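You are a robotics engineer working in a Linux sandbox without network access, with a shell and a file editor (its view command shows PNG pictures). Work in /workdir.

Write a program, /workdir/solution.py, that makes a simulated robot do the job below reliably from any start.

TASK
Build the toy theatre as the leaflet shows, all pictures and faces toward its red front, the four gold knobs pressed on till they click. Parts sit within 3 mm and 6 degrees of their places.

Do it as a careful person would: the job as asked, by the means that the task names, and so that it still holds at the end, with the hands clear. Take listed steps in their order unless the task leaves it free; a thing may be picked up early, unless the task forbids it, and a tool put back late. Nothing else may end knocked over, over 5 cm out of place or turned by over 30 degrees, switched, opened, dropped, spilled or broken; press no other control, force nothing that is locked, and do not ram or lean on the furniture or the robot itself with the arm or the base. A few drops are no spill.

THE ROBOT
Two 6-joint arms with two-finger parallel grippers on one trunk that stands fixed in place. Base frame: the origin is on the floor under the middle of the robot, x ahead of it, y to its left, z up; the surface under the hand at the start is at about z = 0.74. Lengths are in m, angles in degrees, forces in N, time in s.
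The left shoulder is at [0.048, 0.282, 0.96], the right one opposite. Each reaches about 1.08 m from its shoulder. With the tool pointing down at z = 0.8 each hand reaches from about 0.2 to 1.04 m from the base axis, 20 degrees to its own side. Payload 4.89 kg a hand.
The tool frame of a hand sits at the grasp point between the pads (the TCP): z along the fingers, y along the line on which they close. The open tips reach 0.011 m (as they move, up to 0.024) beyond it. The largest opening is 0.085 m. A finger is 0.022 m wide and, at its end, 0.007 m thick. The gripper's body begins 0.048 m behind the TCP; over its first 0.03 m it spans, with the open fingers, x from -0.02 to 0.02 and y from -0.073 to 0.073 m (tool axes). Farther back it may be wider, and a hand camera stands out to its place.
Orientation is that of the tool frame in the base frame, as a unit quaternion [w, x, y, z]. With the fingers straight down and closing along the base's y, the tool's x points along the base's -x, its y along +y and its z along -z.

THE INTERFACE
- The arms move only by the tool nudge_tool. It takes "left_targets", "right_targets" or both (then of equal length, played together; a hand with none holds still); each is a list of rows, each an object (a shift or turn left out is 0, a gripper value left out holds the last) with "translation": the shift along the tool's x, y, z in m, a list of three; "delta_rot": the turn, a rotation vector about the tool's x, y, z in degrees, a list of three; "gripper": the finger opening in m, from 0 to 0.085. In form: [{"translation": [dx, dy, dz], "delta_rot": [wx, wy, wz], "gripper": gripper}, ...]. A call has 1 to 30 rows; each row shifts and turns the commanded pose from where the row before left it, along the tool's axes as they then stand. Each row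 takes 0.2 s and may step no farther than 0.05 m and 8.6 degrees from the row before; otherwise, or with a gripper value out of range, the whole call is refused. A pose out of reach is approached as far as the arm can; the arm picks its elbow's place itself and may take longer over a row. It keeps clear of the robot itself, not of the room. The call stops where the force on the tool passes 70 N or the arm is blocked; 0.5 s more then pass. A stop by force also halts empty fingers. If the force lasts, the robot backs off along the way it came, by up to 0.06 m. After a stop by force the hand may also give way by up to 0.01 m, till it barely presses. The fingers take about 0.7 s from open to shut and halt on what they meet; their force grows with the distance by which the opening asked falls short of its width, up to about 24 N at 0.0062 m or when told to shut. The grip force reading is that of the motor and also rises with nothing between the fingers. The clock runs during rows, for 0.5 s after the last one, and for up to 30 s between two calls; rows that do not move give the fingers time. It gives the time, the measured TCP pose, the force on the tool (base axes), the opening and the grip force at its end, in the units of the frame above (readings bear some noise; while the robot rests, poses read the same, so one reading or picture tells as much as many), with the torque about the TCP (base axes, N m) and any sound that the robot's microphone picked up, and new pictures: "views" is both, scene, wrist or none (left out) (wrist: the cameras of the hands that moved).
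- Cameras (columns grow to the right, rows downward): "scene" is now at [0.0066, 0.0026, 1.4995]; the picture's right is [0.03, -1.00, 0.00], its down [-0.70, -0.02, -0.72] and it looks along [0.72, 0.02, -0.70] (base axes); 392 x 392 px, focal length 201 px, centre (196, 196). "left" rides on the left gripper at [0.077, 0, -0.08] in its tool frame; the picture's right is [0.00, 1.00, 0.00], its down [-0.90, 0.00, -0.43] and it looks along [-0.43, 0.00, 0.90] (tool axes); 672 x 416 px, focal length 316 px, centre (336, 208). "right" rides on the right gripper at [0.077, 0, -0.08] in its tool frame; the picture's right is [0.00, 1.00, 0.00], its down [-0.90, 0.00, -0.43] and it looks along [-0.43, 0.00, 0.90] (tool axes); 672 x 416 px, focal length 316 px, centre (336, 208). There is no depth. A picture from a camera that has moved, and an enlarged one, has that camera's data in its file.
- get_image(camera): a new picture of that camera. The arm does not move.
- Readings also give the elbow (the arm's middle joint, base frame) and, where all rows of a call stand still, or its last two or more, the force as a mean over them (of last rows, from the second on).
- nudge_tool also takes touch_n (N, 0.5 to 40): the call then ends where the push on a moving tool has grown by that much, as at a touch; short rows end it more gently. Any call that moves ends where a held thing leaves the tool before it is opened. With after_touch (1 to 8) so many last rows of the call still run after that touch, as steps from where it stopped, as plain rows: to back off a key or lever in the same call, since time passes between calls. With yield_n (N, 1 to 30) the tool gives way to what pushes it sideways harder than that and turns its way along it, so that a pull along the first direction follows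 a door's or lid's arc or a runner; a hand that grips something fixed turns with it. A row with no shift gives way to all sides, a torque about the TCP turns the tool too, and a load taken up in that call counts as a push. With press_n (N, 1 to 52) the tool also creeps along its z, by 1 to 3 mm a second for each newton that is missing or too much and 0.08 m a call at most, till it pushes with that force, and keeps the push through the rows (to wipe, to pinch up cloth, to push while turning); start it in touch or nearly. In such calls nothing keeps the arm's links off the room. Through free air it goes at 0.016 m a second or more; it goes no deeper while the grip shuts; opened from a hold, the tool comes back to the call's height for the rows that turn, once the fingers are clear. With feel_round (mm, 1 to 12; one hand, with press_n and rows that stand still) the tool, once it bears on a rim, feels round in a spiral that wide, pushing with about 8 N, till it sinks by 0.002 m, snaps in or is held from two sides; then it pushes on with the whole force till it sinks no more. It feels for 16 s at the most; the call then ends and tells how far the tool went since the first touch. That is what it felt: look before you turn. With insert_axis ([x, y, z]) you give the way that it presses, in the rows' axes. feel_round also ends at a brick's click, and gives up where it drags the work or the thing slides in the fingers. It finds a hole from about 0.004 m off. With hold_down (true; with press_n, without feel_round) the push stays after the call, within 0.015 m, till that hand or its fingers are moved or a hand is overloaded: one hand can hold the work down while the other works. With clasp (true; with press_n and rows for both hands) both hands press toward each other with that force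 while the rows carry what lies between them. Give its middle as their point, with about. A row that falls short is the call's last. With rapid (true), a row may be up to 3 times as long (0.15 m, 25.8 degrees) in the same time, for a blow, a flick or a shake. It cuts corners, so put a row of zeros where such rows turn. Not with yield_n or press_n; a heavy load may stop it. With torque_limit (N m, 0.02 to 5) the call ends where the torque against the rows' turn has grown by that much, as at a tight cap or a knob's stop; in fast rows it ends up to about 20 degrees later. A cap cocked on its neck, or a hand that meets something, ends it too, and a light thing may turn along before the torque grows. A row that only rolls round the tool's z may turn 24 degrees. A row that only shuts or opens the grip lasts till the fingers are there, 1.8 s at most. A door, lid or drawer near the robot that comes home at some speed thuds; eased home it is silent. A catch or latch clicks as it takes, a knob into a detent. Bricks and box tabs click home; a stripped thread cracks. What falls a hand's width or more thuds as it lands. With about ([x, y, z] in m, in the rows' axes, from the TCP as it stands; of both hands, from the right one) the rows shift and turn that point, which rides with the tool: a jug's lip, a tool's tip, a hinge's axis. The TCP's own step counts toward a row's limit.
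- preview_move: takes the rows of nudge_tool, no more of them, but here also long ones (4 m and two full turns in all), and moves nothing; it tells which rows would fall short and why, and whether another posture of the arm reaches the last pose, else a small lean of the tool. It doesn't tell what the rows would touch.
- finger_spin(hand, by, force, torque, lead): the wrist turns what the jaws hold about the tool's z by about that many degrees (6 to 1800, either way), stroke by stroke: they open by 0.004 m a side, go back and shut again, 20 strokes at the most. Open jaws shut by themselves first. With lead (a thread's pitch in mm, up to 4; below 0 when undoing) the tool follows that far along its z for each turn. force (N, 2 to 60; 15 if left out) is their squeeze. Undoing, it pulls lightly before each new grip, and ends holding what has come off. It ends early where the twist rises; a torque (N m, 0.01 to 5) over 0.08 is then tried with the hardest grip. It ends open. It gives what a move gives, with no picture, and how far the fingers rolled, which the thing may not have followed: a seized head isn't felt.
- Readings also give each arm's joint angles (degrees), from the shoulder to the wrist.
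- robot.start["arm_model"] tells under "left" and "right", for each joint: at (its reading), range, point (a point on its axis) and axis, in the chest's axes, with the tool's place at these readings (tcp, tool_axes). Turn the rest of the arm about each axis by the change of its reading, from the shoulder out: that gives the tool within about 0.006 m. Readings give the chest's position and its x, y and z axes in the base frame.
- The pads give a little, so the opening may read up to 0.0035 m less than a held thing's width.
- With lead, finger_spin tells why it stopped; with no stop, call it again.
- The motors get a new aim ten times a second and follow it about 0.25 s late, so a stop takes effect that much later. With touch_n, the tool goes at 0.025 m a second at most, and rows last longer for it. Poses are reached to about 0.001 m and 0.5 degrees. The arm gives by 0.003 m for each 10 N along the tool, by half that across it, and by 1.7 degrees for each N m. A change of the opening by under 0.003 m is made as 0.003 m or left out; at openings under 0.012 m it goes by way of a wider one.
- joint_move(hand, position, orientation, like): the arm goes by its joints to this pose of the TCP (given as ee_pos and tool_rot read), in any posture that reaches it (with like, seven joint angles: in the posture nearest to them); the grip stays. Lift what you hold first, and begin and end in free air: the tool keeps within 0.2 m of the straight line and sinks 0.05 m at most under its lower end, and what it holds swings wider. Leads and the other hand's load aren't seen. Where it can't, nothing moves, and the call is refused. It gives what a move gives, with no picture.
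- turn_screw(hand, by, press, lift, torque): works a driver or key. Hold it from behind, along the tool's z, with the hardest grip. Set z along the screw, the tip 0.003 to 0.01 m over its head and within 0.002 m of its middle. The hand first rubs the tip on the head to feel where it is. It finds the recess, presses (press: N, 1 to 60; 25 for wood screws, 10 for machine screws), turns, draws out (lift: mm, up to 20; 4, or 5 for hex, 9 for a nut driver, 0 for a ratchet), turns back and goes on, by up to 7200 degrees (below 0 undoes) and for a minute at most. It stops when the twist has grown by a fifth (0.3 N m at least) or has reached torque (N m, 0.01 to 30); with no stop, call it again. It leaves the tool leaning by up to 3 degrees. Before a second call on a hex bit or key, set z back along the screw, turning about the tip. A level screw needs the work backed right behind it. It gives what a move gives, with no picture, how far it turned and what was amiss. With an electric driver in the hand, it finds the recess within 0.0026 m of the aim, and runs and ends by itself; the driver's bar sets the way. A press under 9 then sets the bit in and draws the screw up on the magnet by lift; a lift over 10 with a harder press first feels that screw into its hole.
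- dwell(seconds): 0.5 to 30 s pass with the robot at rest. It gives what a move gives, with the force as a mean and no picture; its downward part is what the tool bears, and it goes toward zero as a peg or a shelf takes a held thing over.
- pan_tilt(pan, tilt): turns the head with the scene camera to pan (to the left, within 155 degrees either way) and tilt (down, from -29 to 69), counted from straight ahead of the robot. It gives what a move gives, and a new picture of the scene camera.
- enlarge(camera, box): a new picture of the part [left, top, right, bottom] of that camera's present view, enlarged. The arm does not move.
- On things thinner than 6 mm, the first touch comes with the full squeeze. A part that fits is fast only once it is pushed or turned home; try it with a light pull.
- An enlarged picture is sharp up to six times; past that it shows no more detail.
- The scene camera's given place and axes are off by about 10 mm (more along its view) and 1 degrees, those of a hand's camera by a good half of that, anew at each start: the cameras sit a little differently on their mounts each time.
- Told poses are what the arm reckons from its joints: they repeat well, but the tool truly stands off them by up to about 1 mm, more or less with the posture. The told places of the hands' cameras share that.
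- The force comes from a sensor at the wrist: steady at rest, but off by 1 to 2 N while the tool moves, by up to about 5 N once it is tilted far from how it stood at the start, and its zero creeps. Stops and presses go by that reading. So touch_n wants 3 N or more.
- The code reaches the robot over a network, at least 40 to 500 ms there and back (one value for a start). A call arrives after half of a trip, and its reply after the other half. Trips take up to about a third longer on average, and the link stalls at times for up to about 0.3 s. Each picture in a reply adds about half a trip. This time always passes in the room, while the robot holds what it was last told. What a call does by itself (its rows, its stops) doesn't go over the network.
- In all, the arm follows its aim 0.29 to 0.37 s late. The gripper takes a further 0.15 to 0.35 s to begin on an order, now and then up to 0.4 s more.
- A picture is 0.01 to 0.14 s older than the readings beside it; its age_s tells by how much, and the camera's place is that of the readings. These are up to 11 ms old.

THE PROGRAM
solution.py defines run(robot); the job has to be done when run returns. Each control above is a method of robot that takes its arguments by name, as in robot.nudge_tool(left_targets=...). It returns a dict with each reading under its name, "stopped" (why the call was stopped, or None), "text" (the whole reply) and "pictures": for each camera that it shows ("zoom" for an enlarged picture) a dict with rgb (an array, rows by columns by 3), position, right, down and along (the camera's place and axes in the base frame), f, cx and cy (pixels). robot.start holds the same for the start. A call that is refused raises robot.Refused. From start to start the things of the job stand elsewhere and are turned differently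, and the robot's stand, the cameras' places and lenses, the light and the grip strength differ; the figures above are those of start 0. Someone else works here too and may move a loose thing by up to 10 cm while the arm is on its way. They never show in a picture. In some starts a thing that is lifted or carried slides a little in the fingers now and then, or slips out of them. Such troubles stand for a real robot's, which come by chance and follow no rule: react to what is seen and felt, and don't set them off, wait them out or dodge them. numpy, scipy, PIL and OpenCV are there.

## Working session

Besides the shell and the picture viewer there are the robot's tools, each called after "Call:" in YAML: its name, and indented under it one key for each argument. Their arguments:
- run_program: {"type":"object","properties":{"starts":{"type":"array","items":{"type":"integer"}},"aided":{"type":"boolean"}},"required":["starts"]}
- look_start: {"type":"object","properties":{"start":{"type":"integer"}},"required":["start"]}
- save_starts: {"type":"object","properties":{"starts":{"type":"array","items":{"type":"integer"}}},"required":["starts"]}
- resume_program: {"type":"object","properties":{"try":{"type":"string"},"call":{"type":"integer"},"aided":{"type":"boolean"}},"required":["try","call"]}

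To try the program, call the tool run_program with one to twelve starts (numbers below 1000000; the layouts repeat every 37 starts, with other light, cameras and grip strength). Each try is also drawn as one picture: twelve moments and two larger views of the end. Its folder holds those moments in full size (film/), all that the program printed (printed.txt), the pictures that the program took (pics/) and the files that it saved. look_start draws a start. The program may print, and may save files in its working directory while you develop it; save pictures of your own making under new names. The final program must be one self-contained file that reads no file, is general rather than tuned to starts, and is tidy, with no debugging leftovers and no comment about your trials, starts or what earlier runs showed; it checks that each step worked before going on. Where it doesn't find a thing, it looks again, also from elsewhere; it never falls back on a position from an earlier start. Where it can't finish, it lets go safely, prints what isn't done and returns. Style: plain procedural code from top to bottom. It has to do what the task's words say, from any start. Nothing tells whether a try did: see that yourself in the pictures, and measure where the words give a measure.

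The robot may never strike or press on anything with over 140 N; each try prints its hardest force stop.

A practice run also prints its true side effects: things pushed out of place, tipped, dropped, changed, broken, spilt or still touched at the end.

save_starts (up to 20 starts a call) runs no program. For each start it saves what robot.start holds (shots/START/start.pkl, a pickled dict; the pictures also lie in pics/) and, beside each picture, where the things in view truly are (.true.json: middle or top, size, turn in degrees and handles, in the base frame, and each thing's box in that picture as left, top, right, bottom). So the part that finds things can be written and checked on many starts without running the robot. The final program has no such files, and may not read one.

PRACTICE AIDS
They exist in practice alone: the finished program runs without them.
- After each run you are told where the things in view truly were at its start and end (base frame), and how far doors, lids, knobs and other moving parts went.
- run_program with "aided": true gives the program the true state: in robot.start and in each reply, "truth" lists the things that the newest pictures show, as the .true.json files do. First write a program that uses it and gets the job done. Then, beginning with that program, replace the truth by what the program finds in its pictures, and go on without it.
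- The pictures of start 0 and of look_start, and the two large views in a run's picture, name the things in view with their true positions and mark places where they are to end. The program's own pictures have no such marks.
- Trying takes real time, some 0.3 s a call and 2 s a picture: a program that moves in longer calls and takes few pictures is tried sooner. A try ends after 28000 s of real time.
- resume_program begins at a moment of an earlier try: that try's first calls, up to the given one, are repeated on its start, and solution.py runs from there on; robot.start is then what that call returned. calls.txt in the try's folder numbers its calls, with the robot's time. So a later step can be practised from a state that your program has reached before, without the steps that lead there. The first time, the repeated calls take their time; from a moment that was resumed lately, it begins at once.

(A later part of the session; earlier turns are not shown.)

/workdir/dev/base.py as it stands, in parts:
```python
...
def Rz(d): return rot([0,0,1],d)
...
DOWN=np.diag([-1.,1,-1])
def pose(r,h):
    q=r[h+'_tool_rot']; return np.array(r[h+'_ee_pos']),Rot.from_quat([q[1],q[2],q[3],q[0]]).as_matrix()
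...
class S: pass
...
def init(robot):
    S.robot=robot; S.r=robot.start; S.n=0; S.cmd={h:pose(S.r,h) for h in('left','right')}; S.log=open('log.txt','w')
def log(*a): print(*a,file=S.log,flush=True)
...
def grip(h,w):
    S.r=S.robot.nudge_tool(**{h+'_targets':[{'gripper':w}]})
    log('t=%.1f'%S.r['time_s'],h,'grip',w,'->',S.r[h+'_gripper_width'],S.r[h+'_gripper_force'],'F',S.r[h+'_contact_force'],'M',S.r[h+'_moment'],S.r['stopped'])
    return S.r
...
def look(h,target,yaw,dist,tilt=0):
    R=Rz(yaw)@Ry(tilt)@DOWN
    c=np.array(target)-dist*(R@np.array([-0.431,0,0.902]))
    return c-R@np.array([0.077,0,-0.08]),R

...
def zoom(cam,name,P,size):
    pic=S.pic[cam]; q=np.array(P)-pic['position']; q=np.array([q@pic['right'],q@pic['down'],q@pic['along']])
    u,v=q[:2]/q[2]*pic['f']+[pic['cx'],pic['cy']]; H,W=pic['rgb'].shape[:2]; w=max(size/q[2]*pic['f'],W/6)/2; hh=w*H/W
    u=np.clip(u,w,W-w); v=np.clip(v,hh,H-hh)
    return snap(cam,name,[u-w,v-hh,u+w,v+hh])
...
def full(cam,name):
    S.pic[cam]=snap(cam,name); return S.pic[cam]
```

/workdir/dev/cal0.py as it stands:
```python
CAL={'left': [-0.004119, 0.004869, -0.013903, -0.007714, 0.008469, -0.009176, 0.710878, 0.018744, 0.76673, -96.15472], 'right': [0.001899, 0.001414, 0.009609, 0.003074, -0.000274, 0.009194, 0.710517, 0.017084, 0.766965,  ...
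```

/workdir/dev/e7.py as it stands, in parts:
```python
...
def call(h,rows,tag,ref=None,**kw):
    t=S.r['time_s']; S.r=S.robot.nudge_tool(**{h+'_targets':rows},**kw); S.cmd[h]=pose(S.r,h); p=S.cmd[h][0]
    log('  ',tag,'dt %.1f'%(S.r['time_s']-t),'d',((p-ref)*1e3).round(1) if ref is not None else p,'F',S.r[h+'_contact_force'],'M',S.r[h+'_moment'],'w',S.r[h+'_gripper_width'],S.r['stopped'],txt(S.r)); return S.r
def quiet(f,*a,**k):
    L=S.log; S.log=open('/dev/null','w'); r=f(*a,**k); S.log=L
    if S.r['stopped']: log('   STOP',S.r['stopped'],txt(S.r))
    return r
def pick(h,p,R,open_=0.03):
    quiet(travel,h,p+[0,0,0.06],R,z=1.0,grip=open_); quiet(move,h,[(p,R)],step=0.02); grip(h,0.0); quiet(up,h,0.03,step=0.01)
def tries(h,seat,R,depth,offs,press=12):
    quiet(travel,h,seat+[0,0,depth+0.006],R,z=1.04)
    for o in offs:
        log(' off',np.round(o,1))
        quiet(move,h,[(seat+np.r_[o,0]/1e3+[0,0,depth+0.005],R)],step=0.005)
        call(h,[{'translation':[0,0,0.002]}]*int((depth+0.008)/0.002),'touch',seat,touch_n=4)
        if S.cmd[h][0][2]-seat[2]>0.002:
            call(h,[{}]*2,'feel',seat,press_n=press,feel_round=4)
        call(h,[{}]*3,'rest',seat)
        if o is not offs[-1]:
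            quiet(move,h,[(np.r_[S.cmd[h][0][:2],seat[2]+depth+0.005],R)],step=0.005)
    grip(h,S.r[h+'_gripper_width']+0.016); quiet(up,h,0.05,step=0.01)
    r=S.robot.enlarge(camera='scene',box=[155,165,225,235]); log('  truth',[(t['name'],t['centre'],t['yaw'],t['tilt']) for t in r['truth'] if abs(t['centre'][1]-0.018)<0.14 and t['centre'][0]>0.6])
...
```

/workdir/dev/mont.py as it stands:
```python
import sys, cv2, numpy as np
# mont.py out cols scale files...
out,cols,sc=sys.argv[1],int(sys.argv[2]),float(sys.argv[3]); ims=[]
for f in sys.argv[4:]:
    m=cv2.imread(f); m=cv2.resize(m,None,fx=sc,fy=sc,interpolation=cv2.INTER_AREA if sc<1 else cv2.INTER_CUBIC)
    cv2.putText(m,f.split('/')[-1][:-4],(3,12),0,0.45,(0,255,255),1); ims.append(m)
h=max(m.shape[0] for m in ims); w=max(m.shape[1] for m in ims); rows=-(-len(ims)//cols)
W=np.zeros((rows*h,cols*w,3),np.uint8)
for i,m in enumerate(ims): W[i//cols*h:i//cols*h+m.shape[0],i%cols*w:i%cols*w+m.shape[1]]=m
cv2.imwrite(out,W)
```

```bash
cd /workdir/runs/010_start0; cut -c1-330 log.txt
```

```text
doll
t=6.4 right grip 0.0 -> 0.024 23.7 F [0.0, -0.3, 0.3] M [0.04, 0.01, 0.02] None
 off [0 0]
   touch dt 2.0 d [-0.7  0.4  6.1] F [0.2, -0.3, -0.7] M [0.04, 0.01, 0.0] w 0.024 stopped in row 7 (right hand): the force on the tool changed by as much as was asked; the commanded pose now lies on the row's line, as far along as the tool got ["stopped in row 7 (right hand): the force on the tool changed by as much as was aske
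   feel dt 17.6 d [ -0.7  -0.1 -10.8] F [3.7, 4.0, 7.9] M [0.01, 0.14, 0.09] w 0.0236 None ['the right tool went since the first touch: [0.0001, -0.0007, -0.0093]']
   rest dt 1.3 d [ -0.7  -0.1 -10.8] F [3.7, 4.3, 7.5] M [0.02, 0.14, 0.06] w 0.0236 None []
 off [1 0]
   touch dt 2.3 d [-1.  -1.6 -2.6] F [-0.3, 0.1, 0.1] M [0.02, 0.05, 0.02] w 0.0236 stopped in row 9 (right hand): the force on the tool changed by as much as was asked; the commanded pose now lies on the row's line, as far along as the tool got ["stopped in row 9 (right hand): the force on the tool changed by as much as was ask
   rest dt 1.2 d [-0.9 -1.7 -2.4] F [0.2, -0.2, -0.3] M [0.03, 0.05, 0.03] w 0.0236 None []
 off [ 0 -2]
   touch dt 2.7 d [ 0.5 -2.3 -0.7] F [0.3, -0.1, 0.9] M [0.01, 0.02, 0.02] w 0.0236 stopped in row 9 (right hand): the force on the tool changed by as much as was asked; the commanded pose now lies on the row's line, as far along as the tool got ["stopped in row 9 (right hand): the force on the tool changed by as much as was ask
   rest dt 1.3 d [ 0.4 -2.3 -0.7] F [0.3, -0.3, 0.1] M [0.03, 0.05, 0.01] w 0.0236 None []
 off [2 2]
   touch dt 2.7 d [ 2.   1.8 -0.8] F [0.4, 0.0, 0.2] M [0.03, 0.06, 0.01] w 0.0236 stopped in row 9 (right hand): the force on the tool changed by as much as was asked; the commanded pose now lies on the row's line, as far along as the tool got ["stopped in row 9 (right hand): the force on the tool changed by as much as was aske
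   rest dt 1.2 d [ 2.   1.7 -0.8] F [0.4, 0.0, -0.5] M [-0.01, 0.06, 0.01] w 0.0236 None []
 off [0 0]
   touch dt 2.7 d [ 0.2  0.3 -0.9] F [0.2, 0.1, 0.5] M [-0.02, 0.03, 0.01] w 0.0236 stopped in row 9 (right hand): the force on the tool changed by as much as was asked; the commanded pose now lies on the row's line, as far along as the tool got ["stopped in row 9 (right hand): the force on the tool changed by as much as was ask
   rest dt 1.3 d [ 0.2  0.3 -0.9] F [-0.1, 0.0, 0.0] M [-0.01, 0.0, 0.01] w 0.0236 None []
t=60.2 right grip 0.039599999999999996 -> 0.0392 0.0 F [-0.1, -0.1, -0.1] M [0.0, -0.01, 0.02] None
  truth [('theatre stage', [0.706, 0.016, 0.758], -99.0, 0), ('peg doll', [0.736, 0.053, 0.777], -45.0, 92)]
hill
t=73.4 left grip 0.0 -> 0.004 20.6 F [0.4, 0.5, 0.0] M [-0.05, 0.0, 0.0] None
 off [0 0]
   touch dt 1.1 d [ 1.2  0.1 26.2] F [1.0, -0.3, 1.9] M [0.12, 0.03, -0.01] w 0.004 stopped in row 3 (left hand): the force on the tool changed by as much as was asked; the commanded pose now lies on the row's line, as far along as the tool got ["stopped in row 3 (left hand): the force on the tool changed by as much as was asked
   feel dt 11.8 d [ 5.1  5.  14. ] F [-0.5, 0.5, 0.6] M [-0.14, -0.03, 0.01] w 0.004 stopped in row 2 (left hand): it sank and bears again, or is held from two sides; the commanded pose is now the measured one ['the left tool went since the first touch: [0.0042, 0.0049, -0.0121]', 'stopped in row 2 (left hand): it sank and bears
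   rest dt 1.2 d [ 5.1  4.9 14. ] F [-0.4, 0.4, -0.6] M [-0.03, -0.07, 0.02] w 0.004 None []
 off [1 0]
   touch dt 1.1 d [ 1.2 -0.3 18. ] F [0.6, 0.0, -0.3] M [0.0, 0.05, -0.02] w 0.004 stopped in row 3 (left hand): the force on the tool changed by as much as was asked; the commanded pose now lies on the row's line, as far along as the tool got ["stopped in row 3 (left hand): the force on the tool changed by as much as was asked;
   feel dt 15.6 d [3.1 4.1 6.4] F [0.9, -0.2, -1.3] M [0.04, 0.13, 0.01] w 0.004 stopped in row 2 (left hand): it sank and bears again, or is held from two sides; the commanded pose is now the measured one ['the left tool went since the first touch: [0.0015, 0.0043, -0.0105]', 'stopped in row 2 (left hand): it sank and bears aga
   rest dt 1.3 d [3.1 4.1 6.4] F [0.7, -0.3, -1.1] M [0.04, 0.11, -0.01] w 0.004 None []
 off [-2  0]
   touch dt 1.3 d [-2.  -0.  15.5] F [-0.2, -0.3, 0.3] M [0.04, 0.0, 0.01] w 0.004 stopped in row 4 (left hand): the force on the tool changed by as much as was asked; the commanded pose now lies on the row's line, as far along as the tool got ["stopped in row 4 (left hand): the force on the tool changed by as much as was asked;
   feel dt 10.8 d [ 1.9 -0.7  4.4] F [-0.9, 0.2, 1.4] M [0.19, -0.01, 0.03] w 0.004 stopped in row 2 (left hand): it sank and bears again, or is held from two sides; the commanded pose is now the measured one ['the left tool went since the first touch: [0.0032, -0.0013, -0.0096]', 'stopped in row 2 (left hand): it sank and bears
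   rest dt 1.3 d [ 1.9 -0.7  4.4] F [-0.6, 0.0, -0.1] M [0.0, -0.03, 0.01] w 0.004 None []
 off [2 2]
   touch dt 1.6 d [ 2.6  1.9 13.3] F [-0.1, -0.1, 0.0] M [0.0, -0.03, 0.02] w 0.004 stopped in row 5 (left hand): the force on the tool changed by as much as was asked; the commanded pose now lies on the row's line, as far along as the tool got ["stopped in row 5 (left hand): the force on the tool changed by as much as was asked
   feel dt 6.2 d [1.6 1.1 3.1] F [0.2, -0.3, 0.9] M [0.01, 0.02, 0.02] w 0.004 stopped in row 2 (left hand): it sank and bears again, or is held from two sides; the commanded pose is now the measured one ['the left tool went since the first touch: [-0.0015, -0.0011, -0.0086]', 'stopped in row 2 (left hand): it sank and bears aga
   rest dt 1.3 d [1.7 1.1 3.1] F [0.3, 0.0, 0.4] M [0.0, 0.04, 0.02] w 0.004 None []
 off [0 0]
   touch dt 2.2 d [ 0.4 -0.4  7.1] F [1.7, -0.3, -2.1] M [0.1, -0.02, -0.05] w 0.004 stopped in row 8 (left hand): the force on the tool changed by as much as was asked; the commanded pose now lies on the row's line, as far along as the tool got ["stopped in row 8 (left hand): the force on the tool changed by as much as was aske
   feel dt 8.9 d [ 2.6 -3.4 -6.8] F [0.3, 0.1, 0.9] M [0.02, -0.07, -0.02] w 0.004 stopped in row 2 (left hand): it sank and bears again, or is held from two sides; the commanded pose is now the measured one ['the left tool went since the first touch: [0.002, -0.0024, -0.0106]', 'stopped in row 2 (left hand): it sank and bears a
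   rest dt 1.3 d [ 2.6 -3.4 -6.8] F [-0.1, 0.3, 0.2] M [-0.05, -0.05, -0.01] w 0.004 None []
t=157.0 left grip 0.02 -> 0.02 0.1 F [0.1, 0.4, 0.3] M [-0.06, -0.01, -0.01] None
  truth [('theatre stage', [0.711, 0.017, 0.758], -97.0, 0), ('hill flat', [0.745, 0.012, 0.779], -97.0, 0), ('peg doll', [0.729, 0.065, 0.777], -11.0, 92)]
castle
t=165.2 left grip 0.0 -> 0.004 20.3 F [0.2, -0.1, 0.0] M [0.01, 0.06, 0.01] None
 off [0 0]
   touch dt 1.6 d [ 0.3 -0.1 13.5] F [1.0, 0.4, 0.5] M [-0.06, 0.11, 0.02] w 0.004 stopped in row 6 (left hand): the force on the tool changed by as much as was asked; the commanded pose now lies on the row's line, as far along as the tool got ["stopped in row 6 (left hand): the force on the tool changed by as much as was asked;
   feel dt 10.3 d [ 4.1 -1.7  6.1] F [0.6, 0.3, -0.2] M [0.0, 0.02, 0.0] w 0.004 stopped in row 2 (left hand): it sank and bears again, or is held from two sides; the commanded pose is now the measured one ['the left tool went since the first touch: [0.0038, -0.0016, -0.0074]', 'stopped in row 2 (left hand): it sank and bears ag
   rest dt 1.2 d [ 4.1 -1.8  6.1] F [0.7, 0.7, -0.5] M [0.01, 0.07, 0.02] w 0.004 None []
 off [1 0]
   touch dt 2.2 d [ 1.4 -0.4  8. ] F [1.2, -0.6, 0.6] M [0.02, -0.03, -0.07] w 0.004 stopped in row 8 (left hand): the force on the tool changed by as much as was asked; the commanded pose now lies on the row's line, as far along as the tool got ["stopped in row 8 (left hand): the force on the tool changed by as much as was aske
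   feel dt 17.2 d [3.  2.1 4. ] F [-1.2, 0.2, 7.8] M [-0.09, 0.28, -0.01] w 0.004 None ['the left tool went since the first touch: [0.0013, 0.0028, -0.0039]']
   rest dt 1.3 d [3.  2.1 4. ] F [-1.2, 0.1, 7.7] M [-0.13, 0.25, 0.01] w 0.004 None []
 off [-2  0]
   touch dt 2.1 d [-0.9  0.   4.1] F [1.5, 0.0, 0.4] M [0.0, -0.27, -0.07] w 0.004 stopped in row 8 (left hand): the force on the tool changed by as much as was asked; the commanded pose now lies on the row's line, as far along as the tool got ["stopped in row 8 (left hand): the force on the tool changed by as much as was asked;
   feel dt 17.2 d [-1.2  0.1  1.7] F [0.6, 2.2, 7.4] M [0.02, 0.0, 0.14] w 0.004 None ['the left tool went since the first touch: [-0.0003, -0.0001, -0.0022]']
   rest dt 1.3 d [-1.2  0.   1.7] F [0.8, 2.0, 7.3] M [0.05, 0.05, 0.14] w 0.004 None []
 off [2 2]
   touch dt 1.2 d [ 1.7  1.  14.3] F [0.5, 0.0, 0.1] M [-0.04, 0.03, 0.0] w 0.004 stopped in row 3 (left hand): the force on the tool changed by as much as was asked; the commanded pose now lies on the row's line, as far along as the tool got ["stopped in row 3 (left hand): the force on the tool changed by as much as was asked; 
   feel dt 4.1 d [1.8 3.6 7.6] F [-0.4, 0.4, 1.0] M [-0.06, -0.08, 0.0] w 0.004 stopped in row 2 (left hand): it sank and bears again, or is held from two sides; the commanded pose is now the measured one ['the left tool went since the first touch: [0.0, 0.0023, -0.0064]', 'stopped in row 2 (left hand): it sank and bears again, 
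   rest dt 1.2 d [1.8 3.6 7.6] F [-0.4, 1.0, 0.2] M [-0.09, -0.07, 0.0] w 0.004 None []
 off [0 0]
   touch dt 2.0 d [-0.  -0.1  7.9] F [0.7, 0.0, 0.5] M [-0.03, 0.09, 0.01] w 0.004 stopped in row 7 (left hand): the force on the tool changed by as much as was asked; the commanded pose now lies on the row's line, as far along as the tool got ["stopped in row 7 (left hand): the force on the tool changed by as much as was asked;
   feel dt 3.8 d [ 0.5  0.3 -6.7] F [0.3, 0.1, 1.6] M [0.08, 0.08, 0.0] w 0.004 stopped in row 2 (left hand): it sank and bears again, or is held from two sides; the commanded pose is now the measured one ['the left tool went since the first touch: [0.0001, -0.0003, -0.0141]', 'stopped in row 2 (left hand): it sank and bears aga
   rest dt 1.3 d [ 0.5  0.3 -6.7] F [0.4, 0.3, 0.1] M [-0.02, 0.09, 0.01] w 0.004 None []
t=249.5 left grip 0.02 -> 0.02 0.1 F [0.5, -0.3, -0.1] M [0.03, 0.08, 0.0] None
  truth [('theatre stage', [0.708, 0.02, 0.758], -97.0, 0), ('hill flat', [0.742, 0.015, 0.779], -97.0, 0), ('castle backdrop', [0.775, 0.012, 0.814], -97.0, 3), ('peg doll', [0.726, 0.069, 0.777], -11.0, 92)]
post
t=262.1 right grip 0.0 -> 0.014 23.8 F [-0.5, 0.1, -0.2] M [-0.04, 0.0, 0.02] None
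 off [0 0]
   touch dt 1.7 d [ 0.3  1.1 20.1] F [-0.1, 0.3, -0.2] M [-0.03, 0.0, 0.03] w 0.014 stopped in row 6 (right hand): the force on the tool changed by as much as was asked; the commanded pose now lies on the row's line, as far along as the tool got ["stopped in row 6 (right hand): the force on the tool changed by as much as was ask
   feel dt 17.3 d [ 1.6  1.  18.3] F [-1.5, 0.7, 7.7] M [0.01, 0.2, 0.01] w 0.0136 None ['the right tool went since the first touch: [0.001, 0.0001, -0.0017]']
   rest dt 1.3 d [ 1.7  1.  18.3] F [-1.0, 0.5, 7.3] M [0.02, 0.22, 0.01] w 0.0136 None []
 off [1 0]
   touch dt 1.3 d [ 0.5  0.1 18.1] F [-0.2, 0.2, -0.1] M [-0.05, 0.03, -0.01] w 0.0136 stopped in row 4 (right hand): the force on the tool changed by as much as was asked; the commanded pose now lies on the row's line, as far along as the tool got ["stopped in row 4 (right hand): the force on the tool changed by as much as was 
   feel dt 17.3 d [ 0.4 -1.4 16.8] F [-0.1, 1.0, 5.4] M [0.09, 0.06, 0.0] w 0.014 None ['the right tool went since the first touch: [-0.0002, -0.0012, -0.0015]']
   rest dt 1.3 d [ 0.7 -1.1 16.8] F [-0.6, 0.8, 5.5] M [-0.04, 0.04, 0.02] w 0.014 None []
 off [ 0 -2]
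   touch dt 1.6 d [-0.3 -1.9 16.7] F [0.0, 0.5, -0.1] M [-0.09, 0.02, 0.01] w 0.014 stopped in row 5 (right hand): the force on the tool changed by as much as was asked; the commanded pose now lies on the row's line, as far along as the tool got ["stopped in row 5 (right hand): the force on the tool changed by as much as was ask
   feel dt 17.2 d [ 0.8 -2.  15.3] F [-1.6, 0.8, 7.6] M [-0.03, 0.12, 0.01] w 0.014 None ['the right tool went since the first touch: [0.001, -0.0002, -0.0015]']
   rest dt 1.3 d [ 0.8 -1.9 15.3] F [-1.6, 0.5, 7.5] M [0.0, 0.07, 0.02] w 0.014 None []
 off [2 2]
   touch dt 1.6 d [ 1.9  1.5 15.2] F [-0.3, 0.3, 0.6] M [-0.08, 0.02, 0.02] w 0.014 stopped in row 5 (right hand): the force on the tool changed by as much as was asked; the commanded pose now lies on the row's line, as far along as the tool got ["stopped in row 5 (right hand): the force on the tool changed by as much as was ask
   feel dt 17.3 d [ 2.5  1.5 13.8] F [-0.6, -0.1, 7.2] M [-0.08, 0.13, 0.0] w 0.014 None ['the right tool went since the first touch: [0.0006, 0.0, -0.0015]']
   rest dt 1.2 d [ 2.5  1.6 13.8] F [-0.5, -0.2, 7.2] M [-0.07, 0.13, 0.0] w 0.014 None []
 off [0 0]
   touch dt 1.8 d [ 0.2 -0.2 13.9] F [0.3, 0.7, -0.2] M [-0.09, 0.0, 0.01] w 0.014 stopped in row 6 (right hand): the force on the tool changed by as much as was asked; the commanded pose now lies on the row's line, as far along as the tool got ["stopped in row 6 (right hand): the force on the tool changed by as much as was aske
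   feel dt 17.3 d [-0.6 -0.5 12.2] F [-0.1, 0.8, 6.6] M [-0.03, 0.11, 0.01] w 0.014 None ['the right tool went since the first touch: [-0.0004, -0.0006, -0.0015]']
   rest dt 1.3 d [-0.7 -0.5 12.2] F [-0.2, 0.3, 7.1] M [0.04, 0.08, 0.02] w 0.014 None []
t=377.3 right grip 0.03 -> 0.0296 0.1 F [0.4, 0.3, -0.7] M [-0.03, 0.05, 0.01] None
  truth [('theatre stage', [0.708, 0.02, 0.758], -97.0, 0), ('hill flat', [0.741, 0.016, 0.779], -97.0, 3), ('castle backdrop', [0.775, 0.012, 0.814], -97.0, 3), ('peg doll', [0.726, 0.069, 0.777], -11.0, 92), ('theatre post', [0.75, -0.034, 0.773], 178.0, 90)]
post
t=384.4 right grip 0.0 -> 0.014 24.1 F [0.2, 0.2, -0.6] M [-0.04, 0.03, -0.01] None
 off [0 0]
   touch dt 3.4 d [-13.1 -55.1 119.5] F [0.5, 0.0, -0.7] M [-0.02, 0.07, 0.02] w 0.014 None []
   feel dt 12.7 d [-13.  -54.8  39.6] F [-1.1, 0.9, -0.7] M [-0.12, 0.15, 0.02] w 0.014 None []
   rest dt 1.3 d [-13.  -54.8  39.6] F [-1.3, 0.7, -0.4] M [-0.09, 0.12, 0.02] w 0.014 None []
t=410.0 right grip 0.03 -> 0.0296 0.1 F [0.4, 0.4, -0.2] M [-0.06, 0.06, 0.01] None
  truth [('theatre stage', [0.708, 0.02, 0.758], -97.0, 0), ('hill flat', [0.741, 0.016, 0.779], -97.0, 3), ('castle backdrop', [0.775, 0.012, 0.814], -97.0, 3), ('peg doll', [0.726, 0.069, 0.777], -11.0, 92), ('theatre post', [0.75, -0.034, 0.773], 178.0, 90), ('theatre post', [0.769, 0.072, 0.848], -95.0, 1)]
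[{'name': 'back bar', 'centre': [0.561, -0.272, 0.745], 'size': [0.254, 0.022, 0.01], 'yaw': -91.0, 'tilt': 0, 'foot_top_z': [0.74, 0.75]}]
[]
```

View /workdir/runs/010_start0/film.png

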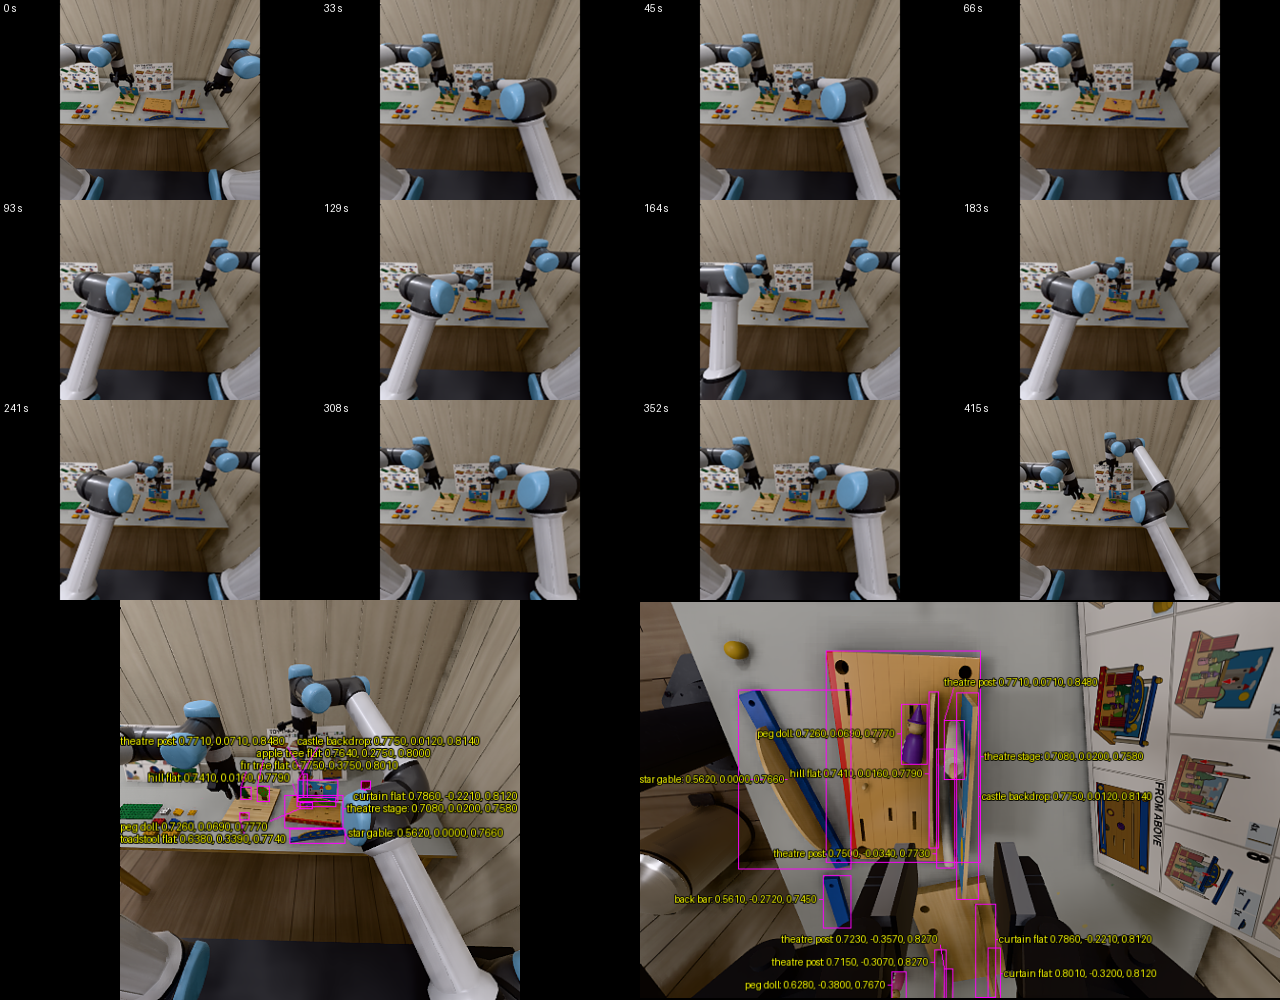

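```bash
cd /workdir/runs/010_start0; ls . film pics; head -30 calls.txt | cut -c1-200; cat printed.txt | head
```

```text
.:
calls.txt
film
film.png
log.txt
pics
printed.txt
solution.py

film:
00_0s.png
01_33s.png
02_45s.png
03_66s.png
04_93s.png
05_129s.png
06_164s.png
07_183s.png
08_241s.png
09_308s.png
10_352s.png
11_415s.png

pics:
000_left.json
000_left.png
000_right.json
000_right.png
000_scene.json
000_scene.png
035_zoom.json
035_zoom.png
076_zoom.json
076_zoom.png
114_zoom.json
114_zoom.png
153_zoom.json
153_zoom.png
166_zoom.json
166_zoom.png
168_right.json
168_right.png
170_left.json
170_left.png
1 3.5 s nudge_tool
2 4.9 s nudge_tool
3 6.4 s nudge_tool
4 7.8 s nudge_tool
5 12.3 s nudge_tool
6 13.1 s nudge_tool
7 15.1 s nudge_tool
8 32.7 s nudge_tool
9 34.0 s nudge_tool
10 35.8 s nudge_tool
11 36.7 s nudge_tool
12 39.0 s nudge_tool
13 40.2 s nudge_tool
14 41.7 s nudge_tool
15 42.5 s nudge_tool
16 45.2 s nudge_tool
17 46.5 s nudge_tool
18 47.9 s nudge_tool
19 48.8 s nudge_tool
20 51.5 s nudge_tool
21 52.7 s nudge_tool
22 54.2 s nudge_tool
23 55.0 s nudge_tool
24 57.7 s nudge_tool
25 59.0 s nudge_tool
26 60.2 s nudge_tool
27 62.1 s nudge_tool
28 62.1 s enlarge
29 65.6 s nudge_tool
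30 70.7 s nudge_tool
```

```bash
cd /workdir/runs/005_start0; python ../../dev/mont.py ../../pics/m.png 2 1 theatre1_oz.png peg2_oz.png curtain0_oz.png curtain0_own.png theatre1_own.png peg3_own.png; cat ../../dev/e3.py | head -60
```

```text
def run(robot):
    init(robot); T=robot.start
    st=np.array(truth(T,'theatre stage')[0]['centre']); st[2]=0.766
    h='left'
    travel(h,np.array([0.62,0.12,1.05]),DOWN)
    for ax in range(3):
        for k in [1]*6+[-1]*8:
            d=np.zeros(3); d[ax]=0.0002*k; p,R=S.cmd[h]; move(h,[(p+d,R)])
        S.r=robot.dwell(seconds=2); log('dwell',S.r[h+'_ee_pos'])
    for ax in range(3):
        for k in [1]*3+[-1]*5:
            p,R=S.cmd[h]; move(h,[(p,rot(np.eye(3)[ax],0.1*k)@R)])
    o='right'; P=np.array([0.62,0.12,1.05]); move(h,[(P,DOWN)])
    travel(o,*look(o,P+[0,0,0.08],90,0.42,-64)); full(o,'hand_side'); move(h,[(P,Rz(90)@DOWN)]); full(o,'hand_front85'); grip(h,0.03); full(o,'hand_front30'); grip(h,0.004); full(o,'hand_front4'); grip(h,0.085)
    travel(h,np.array([0.55,0.35,1.05]),DOWN)
    h='right'
    for k,t in enumerate(truth(T,'peg doll')[:2]):
        c=np.array(t['centre'])
        for j,(yaw,tilt) in enumerate([(0,-40),(-70,-25),(-70,0)] if k==0 else [(0,-40),(-70,-25),(-70,0)]):
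            travel(h,*look(h,c,yaw,0.24 if j==0 else 0.32,tilt)); full(h,f'doll{k}_{j}'); zoom(h,f'doll{k}_z{j}',c,0.13)
    c=np.array(truth(T,'peg doll')[2]['centre'])
    travel(h,*look(h,c,10,0.38,0)); full(h,'doll2_0'); zoom(h,'doll2_z0',c,0.13)
    c=np.array(truth(T,'theatre post')[1]['centre'])
    travel(h,*look(h,c,0,0.3,-50)); full(h,'post0'); zoom(h,'post_z0',c,0.32); zoom(h,'post_z1',c+[0,0,0.07],0.1)
    travel(h,np.array([0.55,-0.35,1.05]),DOWN)
    h='left'
    for j,(yaw,tilt) in enumerate([(0,-35),(-90,-10),(60,0),(0,20)]):
        c=st+[-0.025,0,0]; travel(h,*look(h,c,yaw,0.24,tilt)); full(h,f'pegs{j}'); zoom(h,f'pegs_z{j}',c,0.13)
    for j,(yaw,tilt) in enumerate([(0,-40),(0,0),(90,0)]):
        c=np.array([0.555,0.3,0.75]); travel(h,*look(h,c,yaw,0.24,tilt)); full(h,f'knobs{j}'); zoom(h,f'knobs_z{j}',c,0.2)
    travel(h,st+[0.045,0.09,0.04],DOWN,grip=0); 
    move(h,[(st+[0.045,0.09,0.015],DOWN)],step=0.005,touch_n=5)
    up(h,0.03); travel(h,st+[-0.02,0.165,0.04],DOWN,z=0.85); move(h,[(st+[-0.02,0.165,0.005],DOWN)],step=0.01,touch_n=5)
    for k in range(6):
        p,R=S.cmd[h]; move(h,[(p+[0,-0.008,0],R)],step=0.002)
    up(h,0.05); travel(h,st+[-0.11,-0.02,0.04],DOWN,z=0.85); up(h,-0.035,step=0.01,touch_n=5)
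    for k in range(9):
        p,R=S.cmd[h]; move(h,[(p+[0.01,0,0],R)],step=0.002)
    up(h,0.2); full('scene','end')
```

View /workdir/pics/m.png

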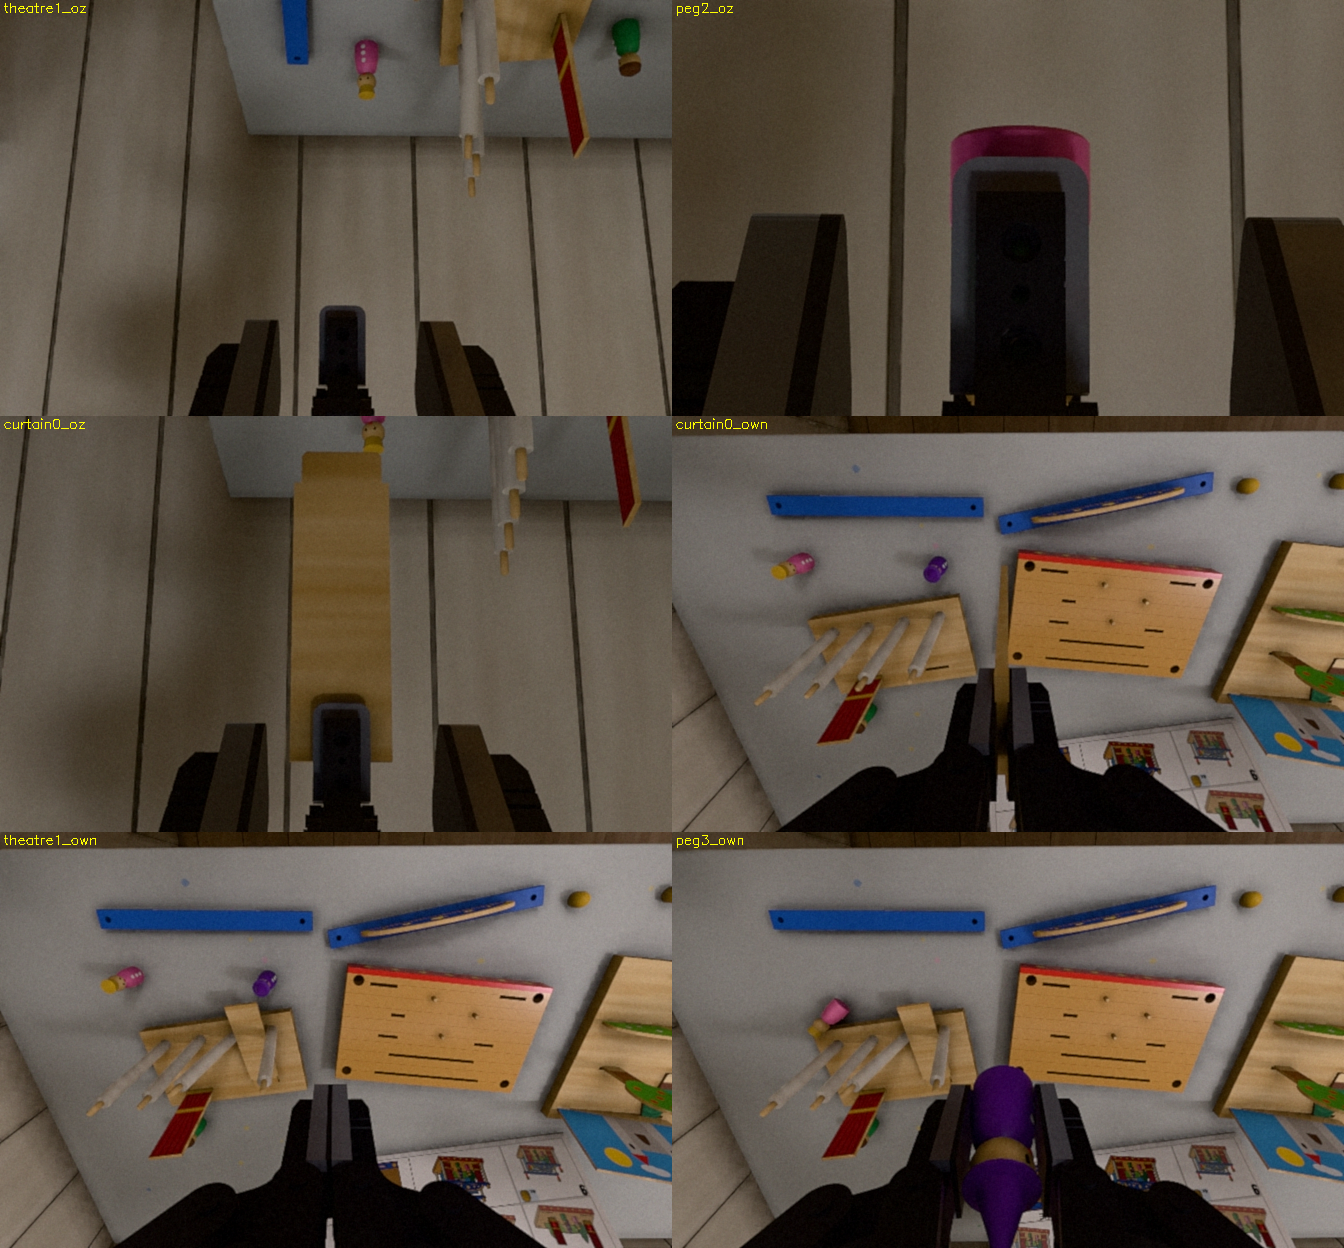

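```bash
cd /workdir/dev; python - <<'E'
s=open('e7.py').read()
open('common7.py','w').write(s[:s.index('def tries')])
E
cat > e8.py <<'E'
def at(h,x,y,z):
    c=CAL[h]; return np.array(c[6:9])+Rz(c[9])@np.array([x,y-4,z])/1e3
def grid(h,first,R,offs,name):
    """first: tcp at first contact"""
    o='left' if h=='right' else 'right'
    quiet(travel,h,first+[0,0,0.004],R,z=max(1.0,first[2]+0.1))
    for k,f in enumerate(offs):
        S.cmd[h]=pose(S.r,h)[0],S.cmd[h][1]
        quiet(move,h,[(first+np.r_[f,0]/1e3+[0,0,0.002],R)],step=0.005)
        p0=pose(S.r,h)[0]
        S.r=S.robot.nudge_tool(**{h+'_targets':[{'translation':[0,0,0.0005]}]*14},touch_n=3)
        p=pose(S.r,h)[0]; S.cmd[h]=(p,R)
        log('  %s from %s to %s F %s M %s %s'%(name,((p0-first)*1e3).round(1),((p-first)*1e3).round(1),S.r[h+'_contact_force'],S.r[h+'_moment'],'stop' if S.r['stopped'] else 'IN'))
        quiet(move,h,[(np.r_[p[:2],first[2]+0.002],R)],step=0.005)
def seat(h,first,R,depth):
    quiet(move,h,[(first+[0,0,0.002],R)],step=0.005)
    call(h,[{'translation':[0,0,0.001]}]*(depth+4),'seat',first,touch_n=3)
def show(h,name,P,R,foot,views):
    o='left' if h=='right' else 'right'
    quiet(travel,h,P,R,z=1.02)
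    for j,(yaw,tilt) in enumerate(views):
        quiet(travel,o,*look(o,P-[0,0,foot],yaw,0.2,tilt),z=1.0); full(o,f'{name}_f{j}'); zoom(o,f'{name}_z{j}',P-[0,0,foot],0.05)
    full(h,name+'_own')
    quiet(move,o,[(np.array([0.5,0.4 if o=='left' else -0.4,1.08]),DOWN)])
def run(robot):
    init(robot); Y=CAL['right'][9]
    G5=[(x,y) for x in(-2,-1,0,1,2) for y in(-2,-1,0,1,2)]
    h='right'; log('post')
    pick(h,np.array([0.700,-0.209,0.746+0.135]),Rz(-81)@DOWN,0.035)
    show(h,'post',np.array([0.62,-0.08,1.16]),DOWN,0.135,[(-90,-64),(-90,-85)])
    full('left','lv')
    grid(h,at(h,115,-63,135),Rz(Y)@DOWN,G5,'post')
    seat(h,at(h,115,-63,135),Rz(Y)@DOWN,22); grip(h,0.03); quiet(up,h,0.06)
    log('doll')
    pick(h,np.array([0.634,-0.206,0.740+0.027]),DOWN,0.05)
    show(h,'doll',np.array([0.62,-0.08,1.1]),DOWN,0.027,[(-90,-90)])
    grid(h,at(h,-4,0,37),Rz(Y+160)@DOWN,[(0,0)]+[(x,0) for x in(-3,-2,-1,1,2,3)]+[(0,x) for x in(-3,-2,-1,1,2,3)],'doll')
    seat(h,at(h,-4,0,37),Rz(Y+160)@DOWN,12); full(h,'doll_end'); grip(h,0.04); quiet(up,h,0.06)
    quiet(travel,h,np.array([0.5,-0.4,1.08]),DOWN)
    h='left'; log('apple')
    pick(h,np.array([0.766,0.275,0.746+0.108]),Rz(-96)@DOWN,0.025)
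    show(h,'apple',np.array([0.62,0.08,1.14]),Rz(-90)@DOWN,0.108,[(90,-64),(90,-85)])
    grid(h,at(h,66,9,108),Rz(Y)@DOWN,[(x,0) for x in(-3,-2,-1,0,1,2,3)]+[(0,x) for x in(-3,-2,-1,1,2,3)],'apple')
    seat(h,at(h,66,9,108),Rz(Y)@DOWN,16); grip(h,0.02); quiet(up,h,0.06)
    log('castle')
    pick(h,np.array([0.847,0.317,0.746+0.125]),Rz(-96)@DOWN,0.025)
    grid(h,at(h,0,66,125),Rz(Y)@DOWN,[(x,0) for x in(-3,-2,-1,0,1,2,3)],'castle')
    seat(h,at(h,0,66,125),Rz(Y)@DOWN,16); grip(h,0.02); quiet(up,h,0.06)
    quiet(travel,h,np.array([0.5,0.3,1.05]),DOWN)
    r=robot.get_image(camera='left'); log([t for t in r['truth'] if t['name']=='post knob'])
E
cat base.py cal0.py common7.py e8.py > ../solution.py
```

```text
(no output)
```

Call:
run_program:
  starts: [0]
  aided: true

```text
start 0: the program ran to its end; ended at 380 s after 239 calls; force stops 0; side effects: none; picture: runs/011_start0/film.png
truly, at the start (base frame, m): theatre stage middle [0.707, 0.018, 0.758], turned -96.0 degrees; toadstool flat middle [0.638, 0.339, 0.774], turned -96.0 degrees; hill flat middle [0.702, 0.332, 0.773], turned -96.0 degrees; fir tree flat middle [0.775, 0.375, 0.801], turned -96.0 degrees; apple tree flat middle [0.764, 0.275, 0.8], turned -96.0 degrees; castle backdrop middle [0.844, 0.317, 0.808], turned -96.0 degrees; curtain flat middle [0.786, -0.221, 0.812], turned -81.0 degrees; curtain flat middle [0.801, -0.32, 0.812], turned -81.0 degrees; peg doll middle [0.628, -0.38, 0.767], turned -161.0 degrees; peg doll middle [0.634, -0.206, 0.772], turned -160.0 degrees; peg doll middle [0.87, -0.342, 0.766], turned -72.0 degrees; theatre post middle [0.7, -0.209, 0.827], turned -81.0 degrees; theatre post middle [0.707, -0.258, 0.827], turned -81.0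 degrees; theatre post middle [0.715, -0.308, 0.827], turned -81.0 degrees; theatre post middle [0.723, -0.357, 0.827], turned -81.0 degrees; star gable middle [0.562, 0.0, 0.766], turned -79.0 degrees
truly, at the end (base frame, m): theatre stage middle [0.707, 0.018, 0.758], turned -96.0 degrees; toadstool flat middle [0.638, 0.339, 0.774], turned -96.0 degrees; hill flat middle [0.702, 0.332, 0.773], turned -96.0 degrees; fir tree flat middle [0.775, 0.375, 0.801], turned -96.0 degrees; apple tree flat middle [0.707, -0.048, 0.806], turned -96.0 degrees; castle backdrop middle [0.774, 0.01, 0.814], turned -96.0 degrees; curtain flat middle [0.786, -0.221, 0.812], turned -81.0 degrees; curtain flat middle [0.801, -0.319, 0.812], turned -81.0 degrees; peg doll middle [0.628, -0.38, 0.767], turned -161.0 degrees; peg doll middle [0.706, 0.022, 0.798], turned -94.0 degrees; peg doll middle [0.87, -0.342, 0.766], turned -72.0 degrees; theatre post middle [0.622, -0.056, 0.837], turned -106.0 degrees; theatre post middle [0.707, -0.258, 0.827], turned -81.0 degrees; theatre post middle [0.715, -0.308, 0.827], turned -81.0 degrees; theatre post middle [0.723, -0.357, 0.827], turned -81.0 degrees; star gable middle [0.562, 0.0, 0.766], turned -79.0 degrees
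```

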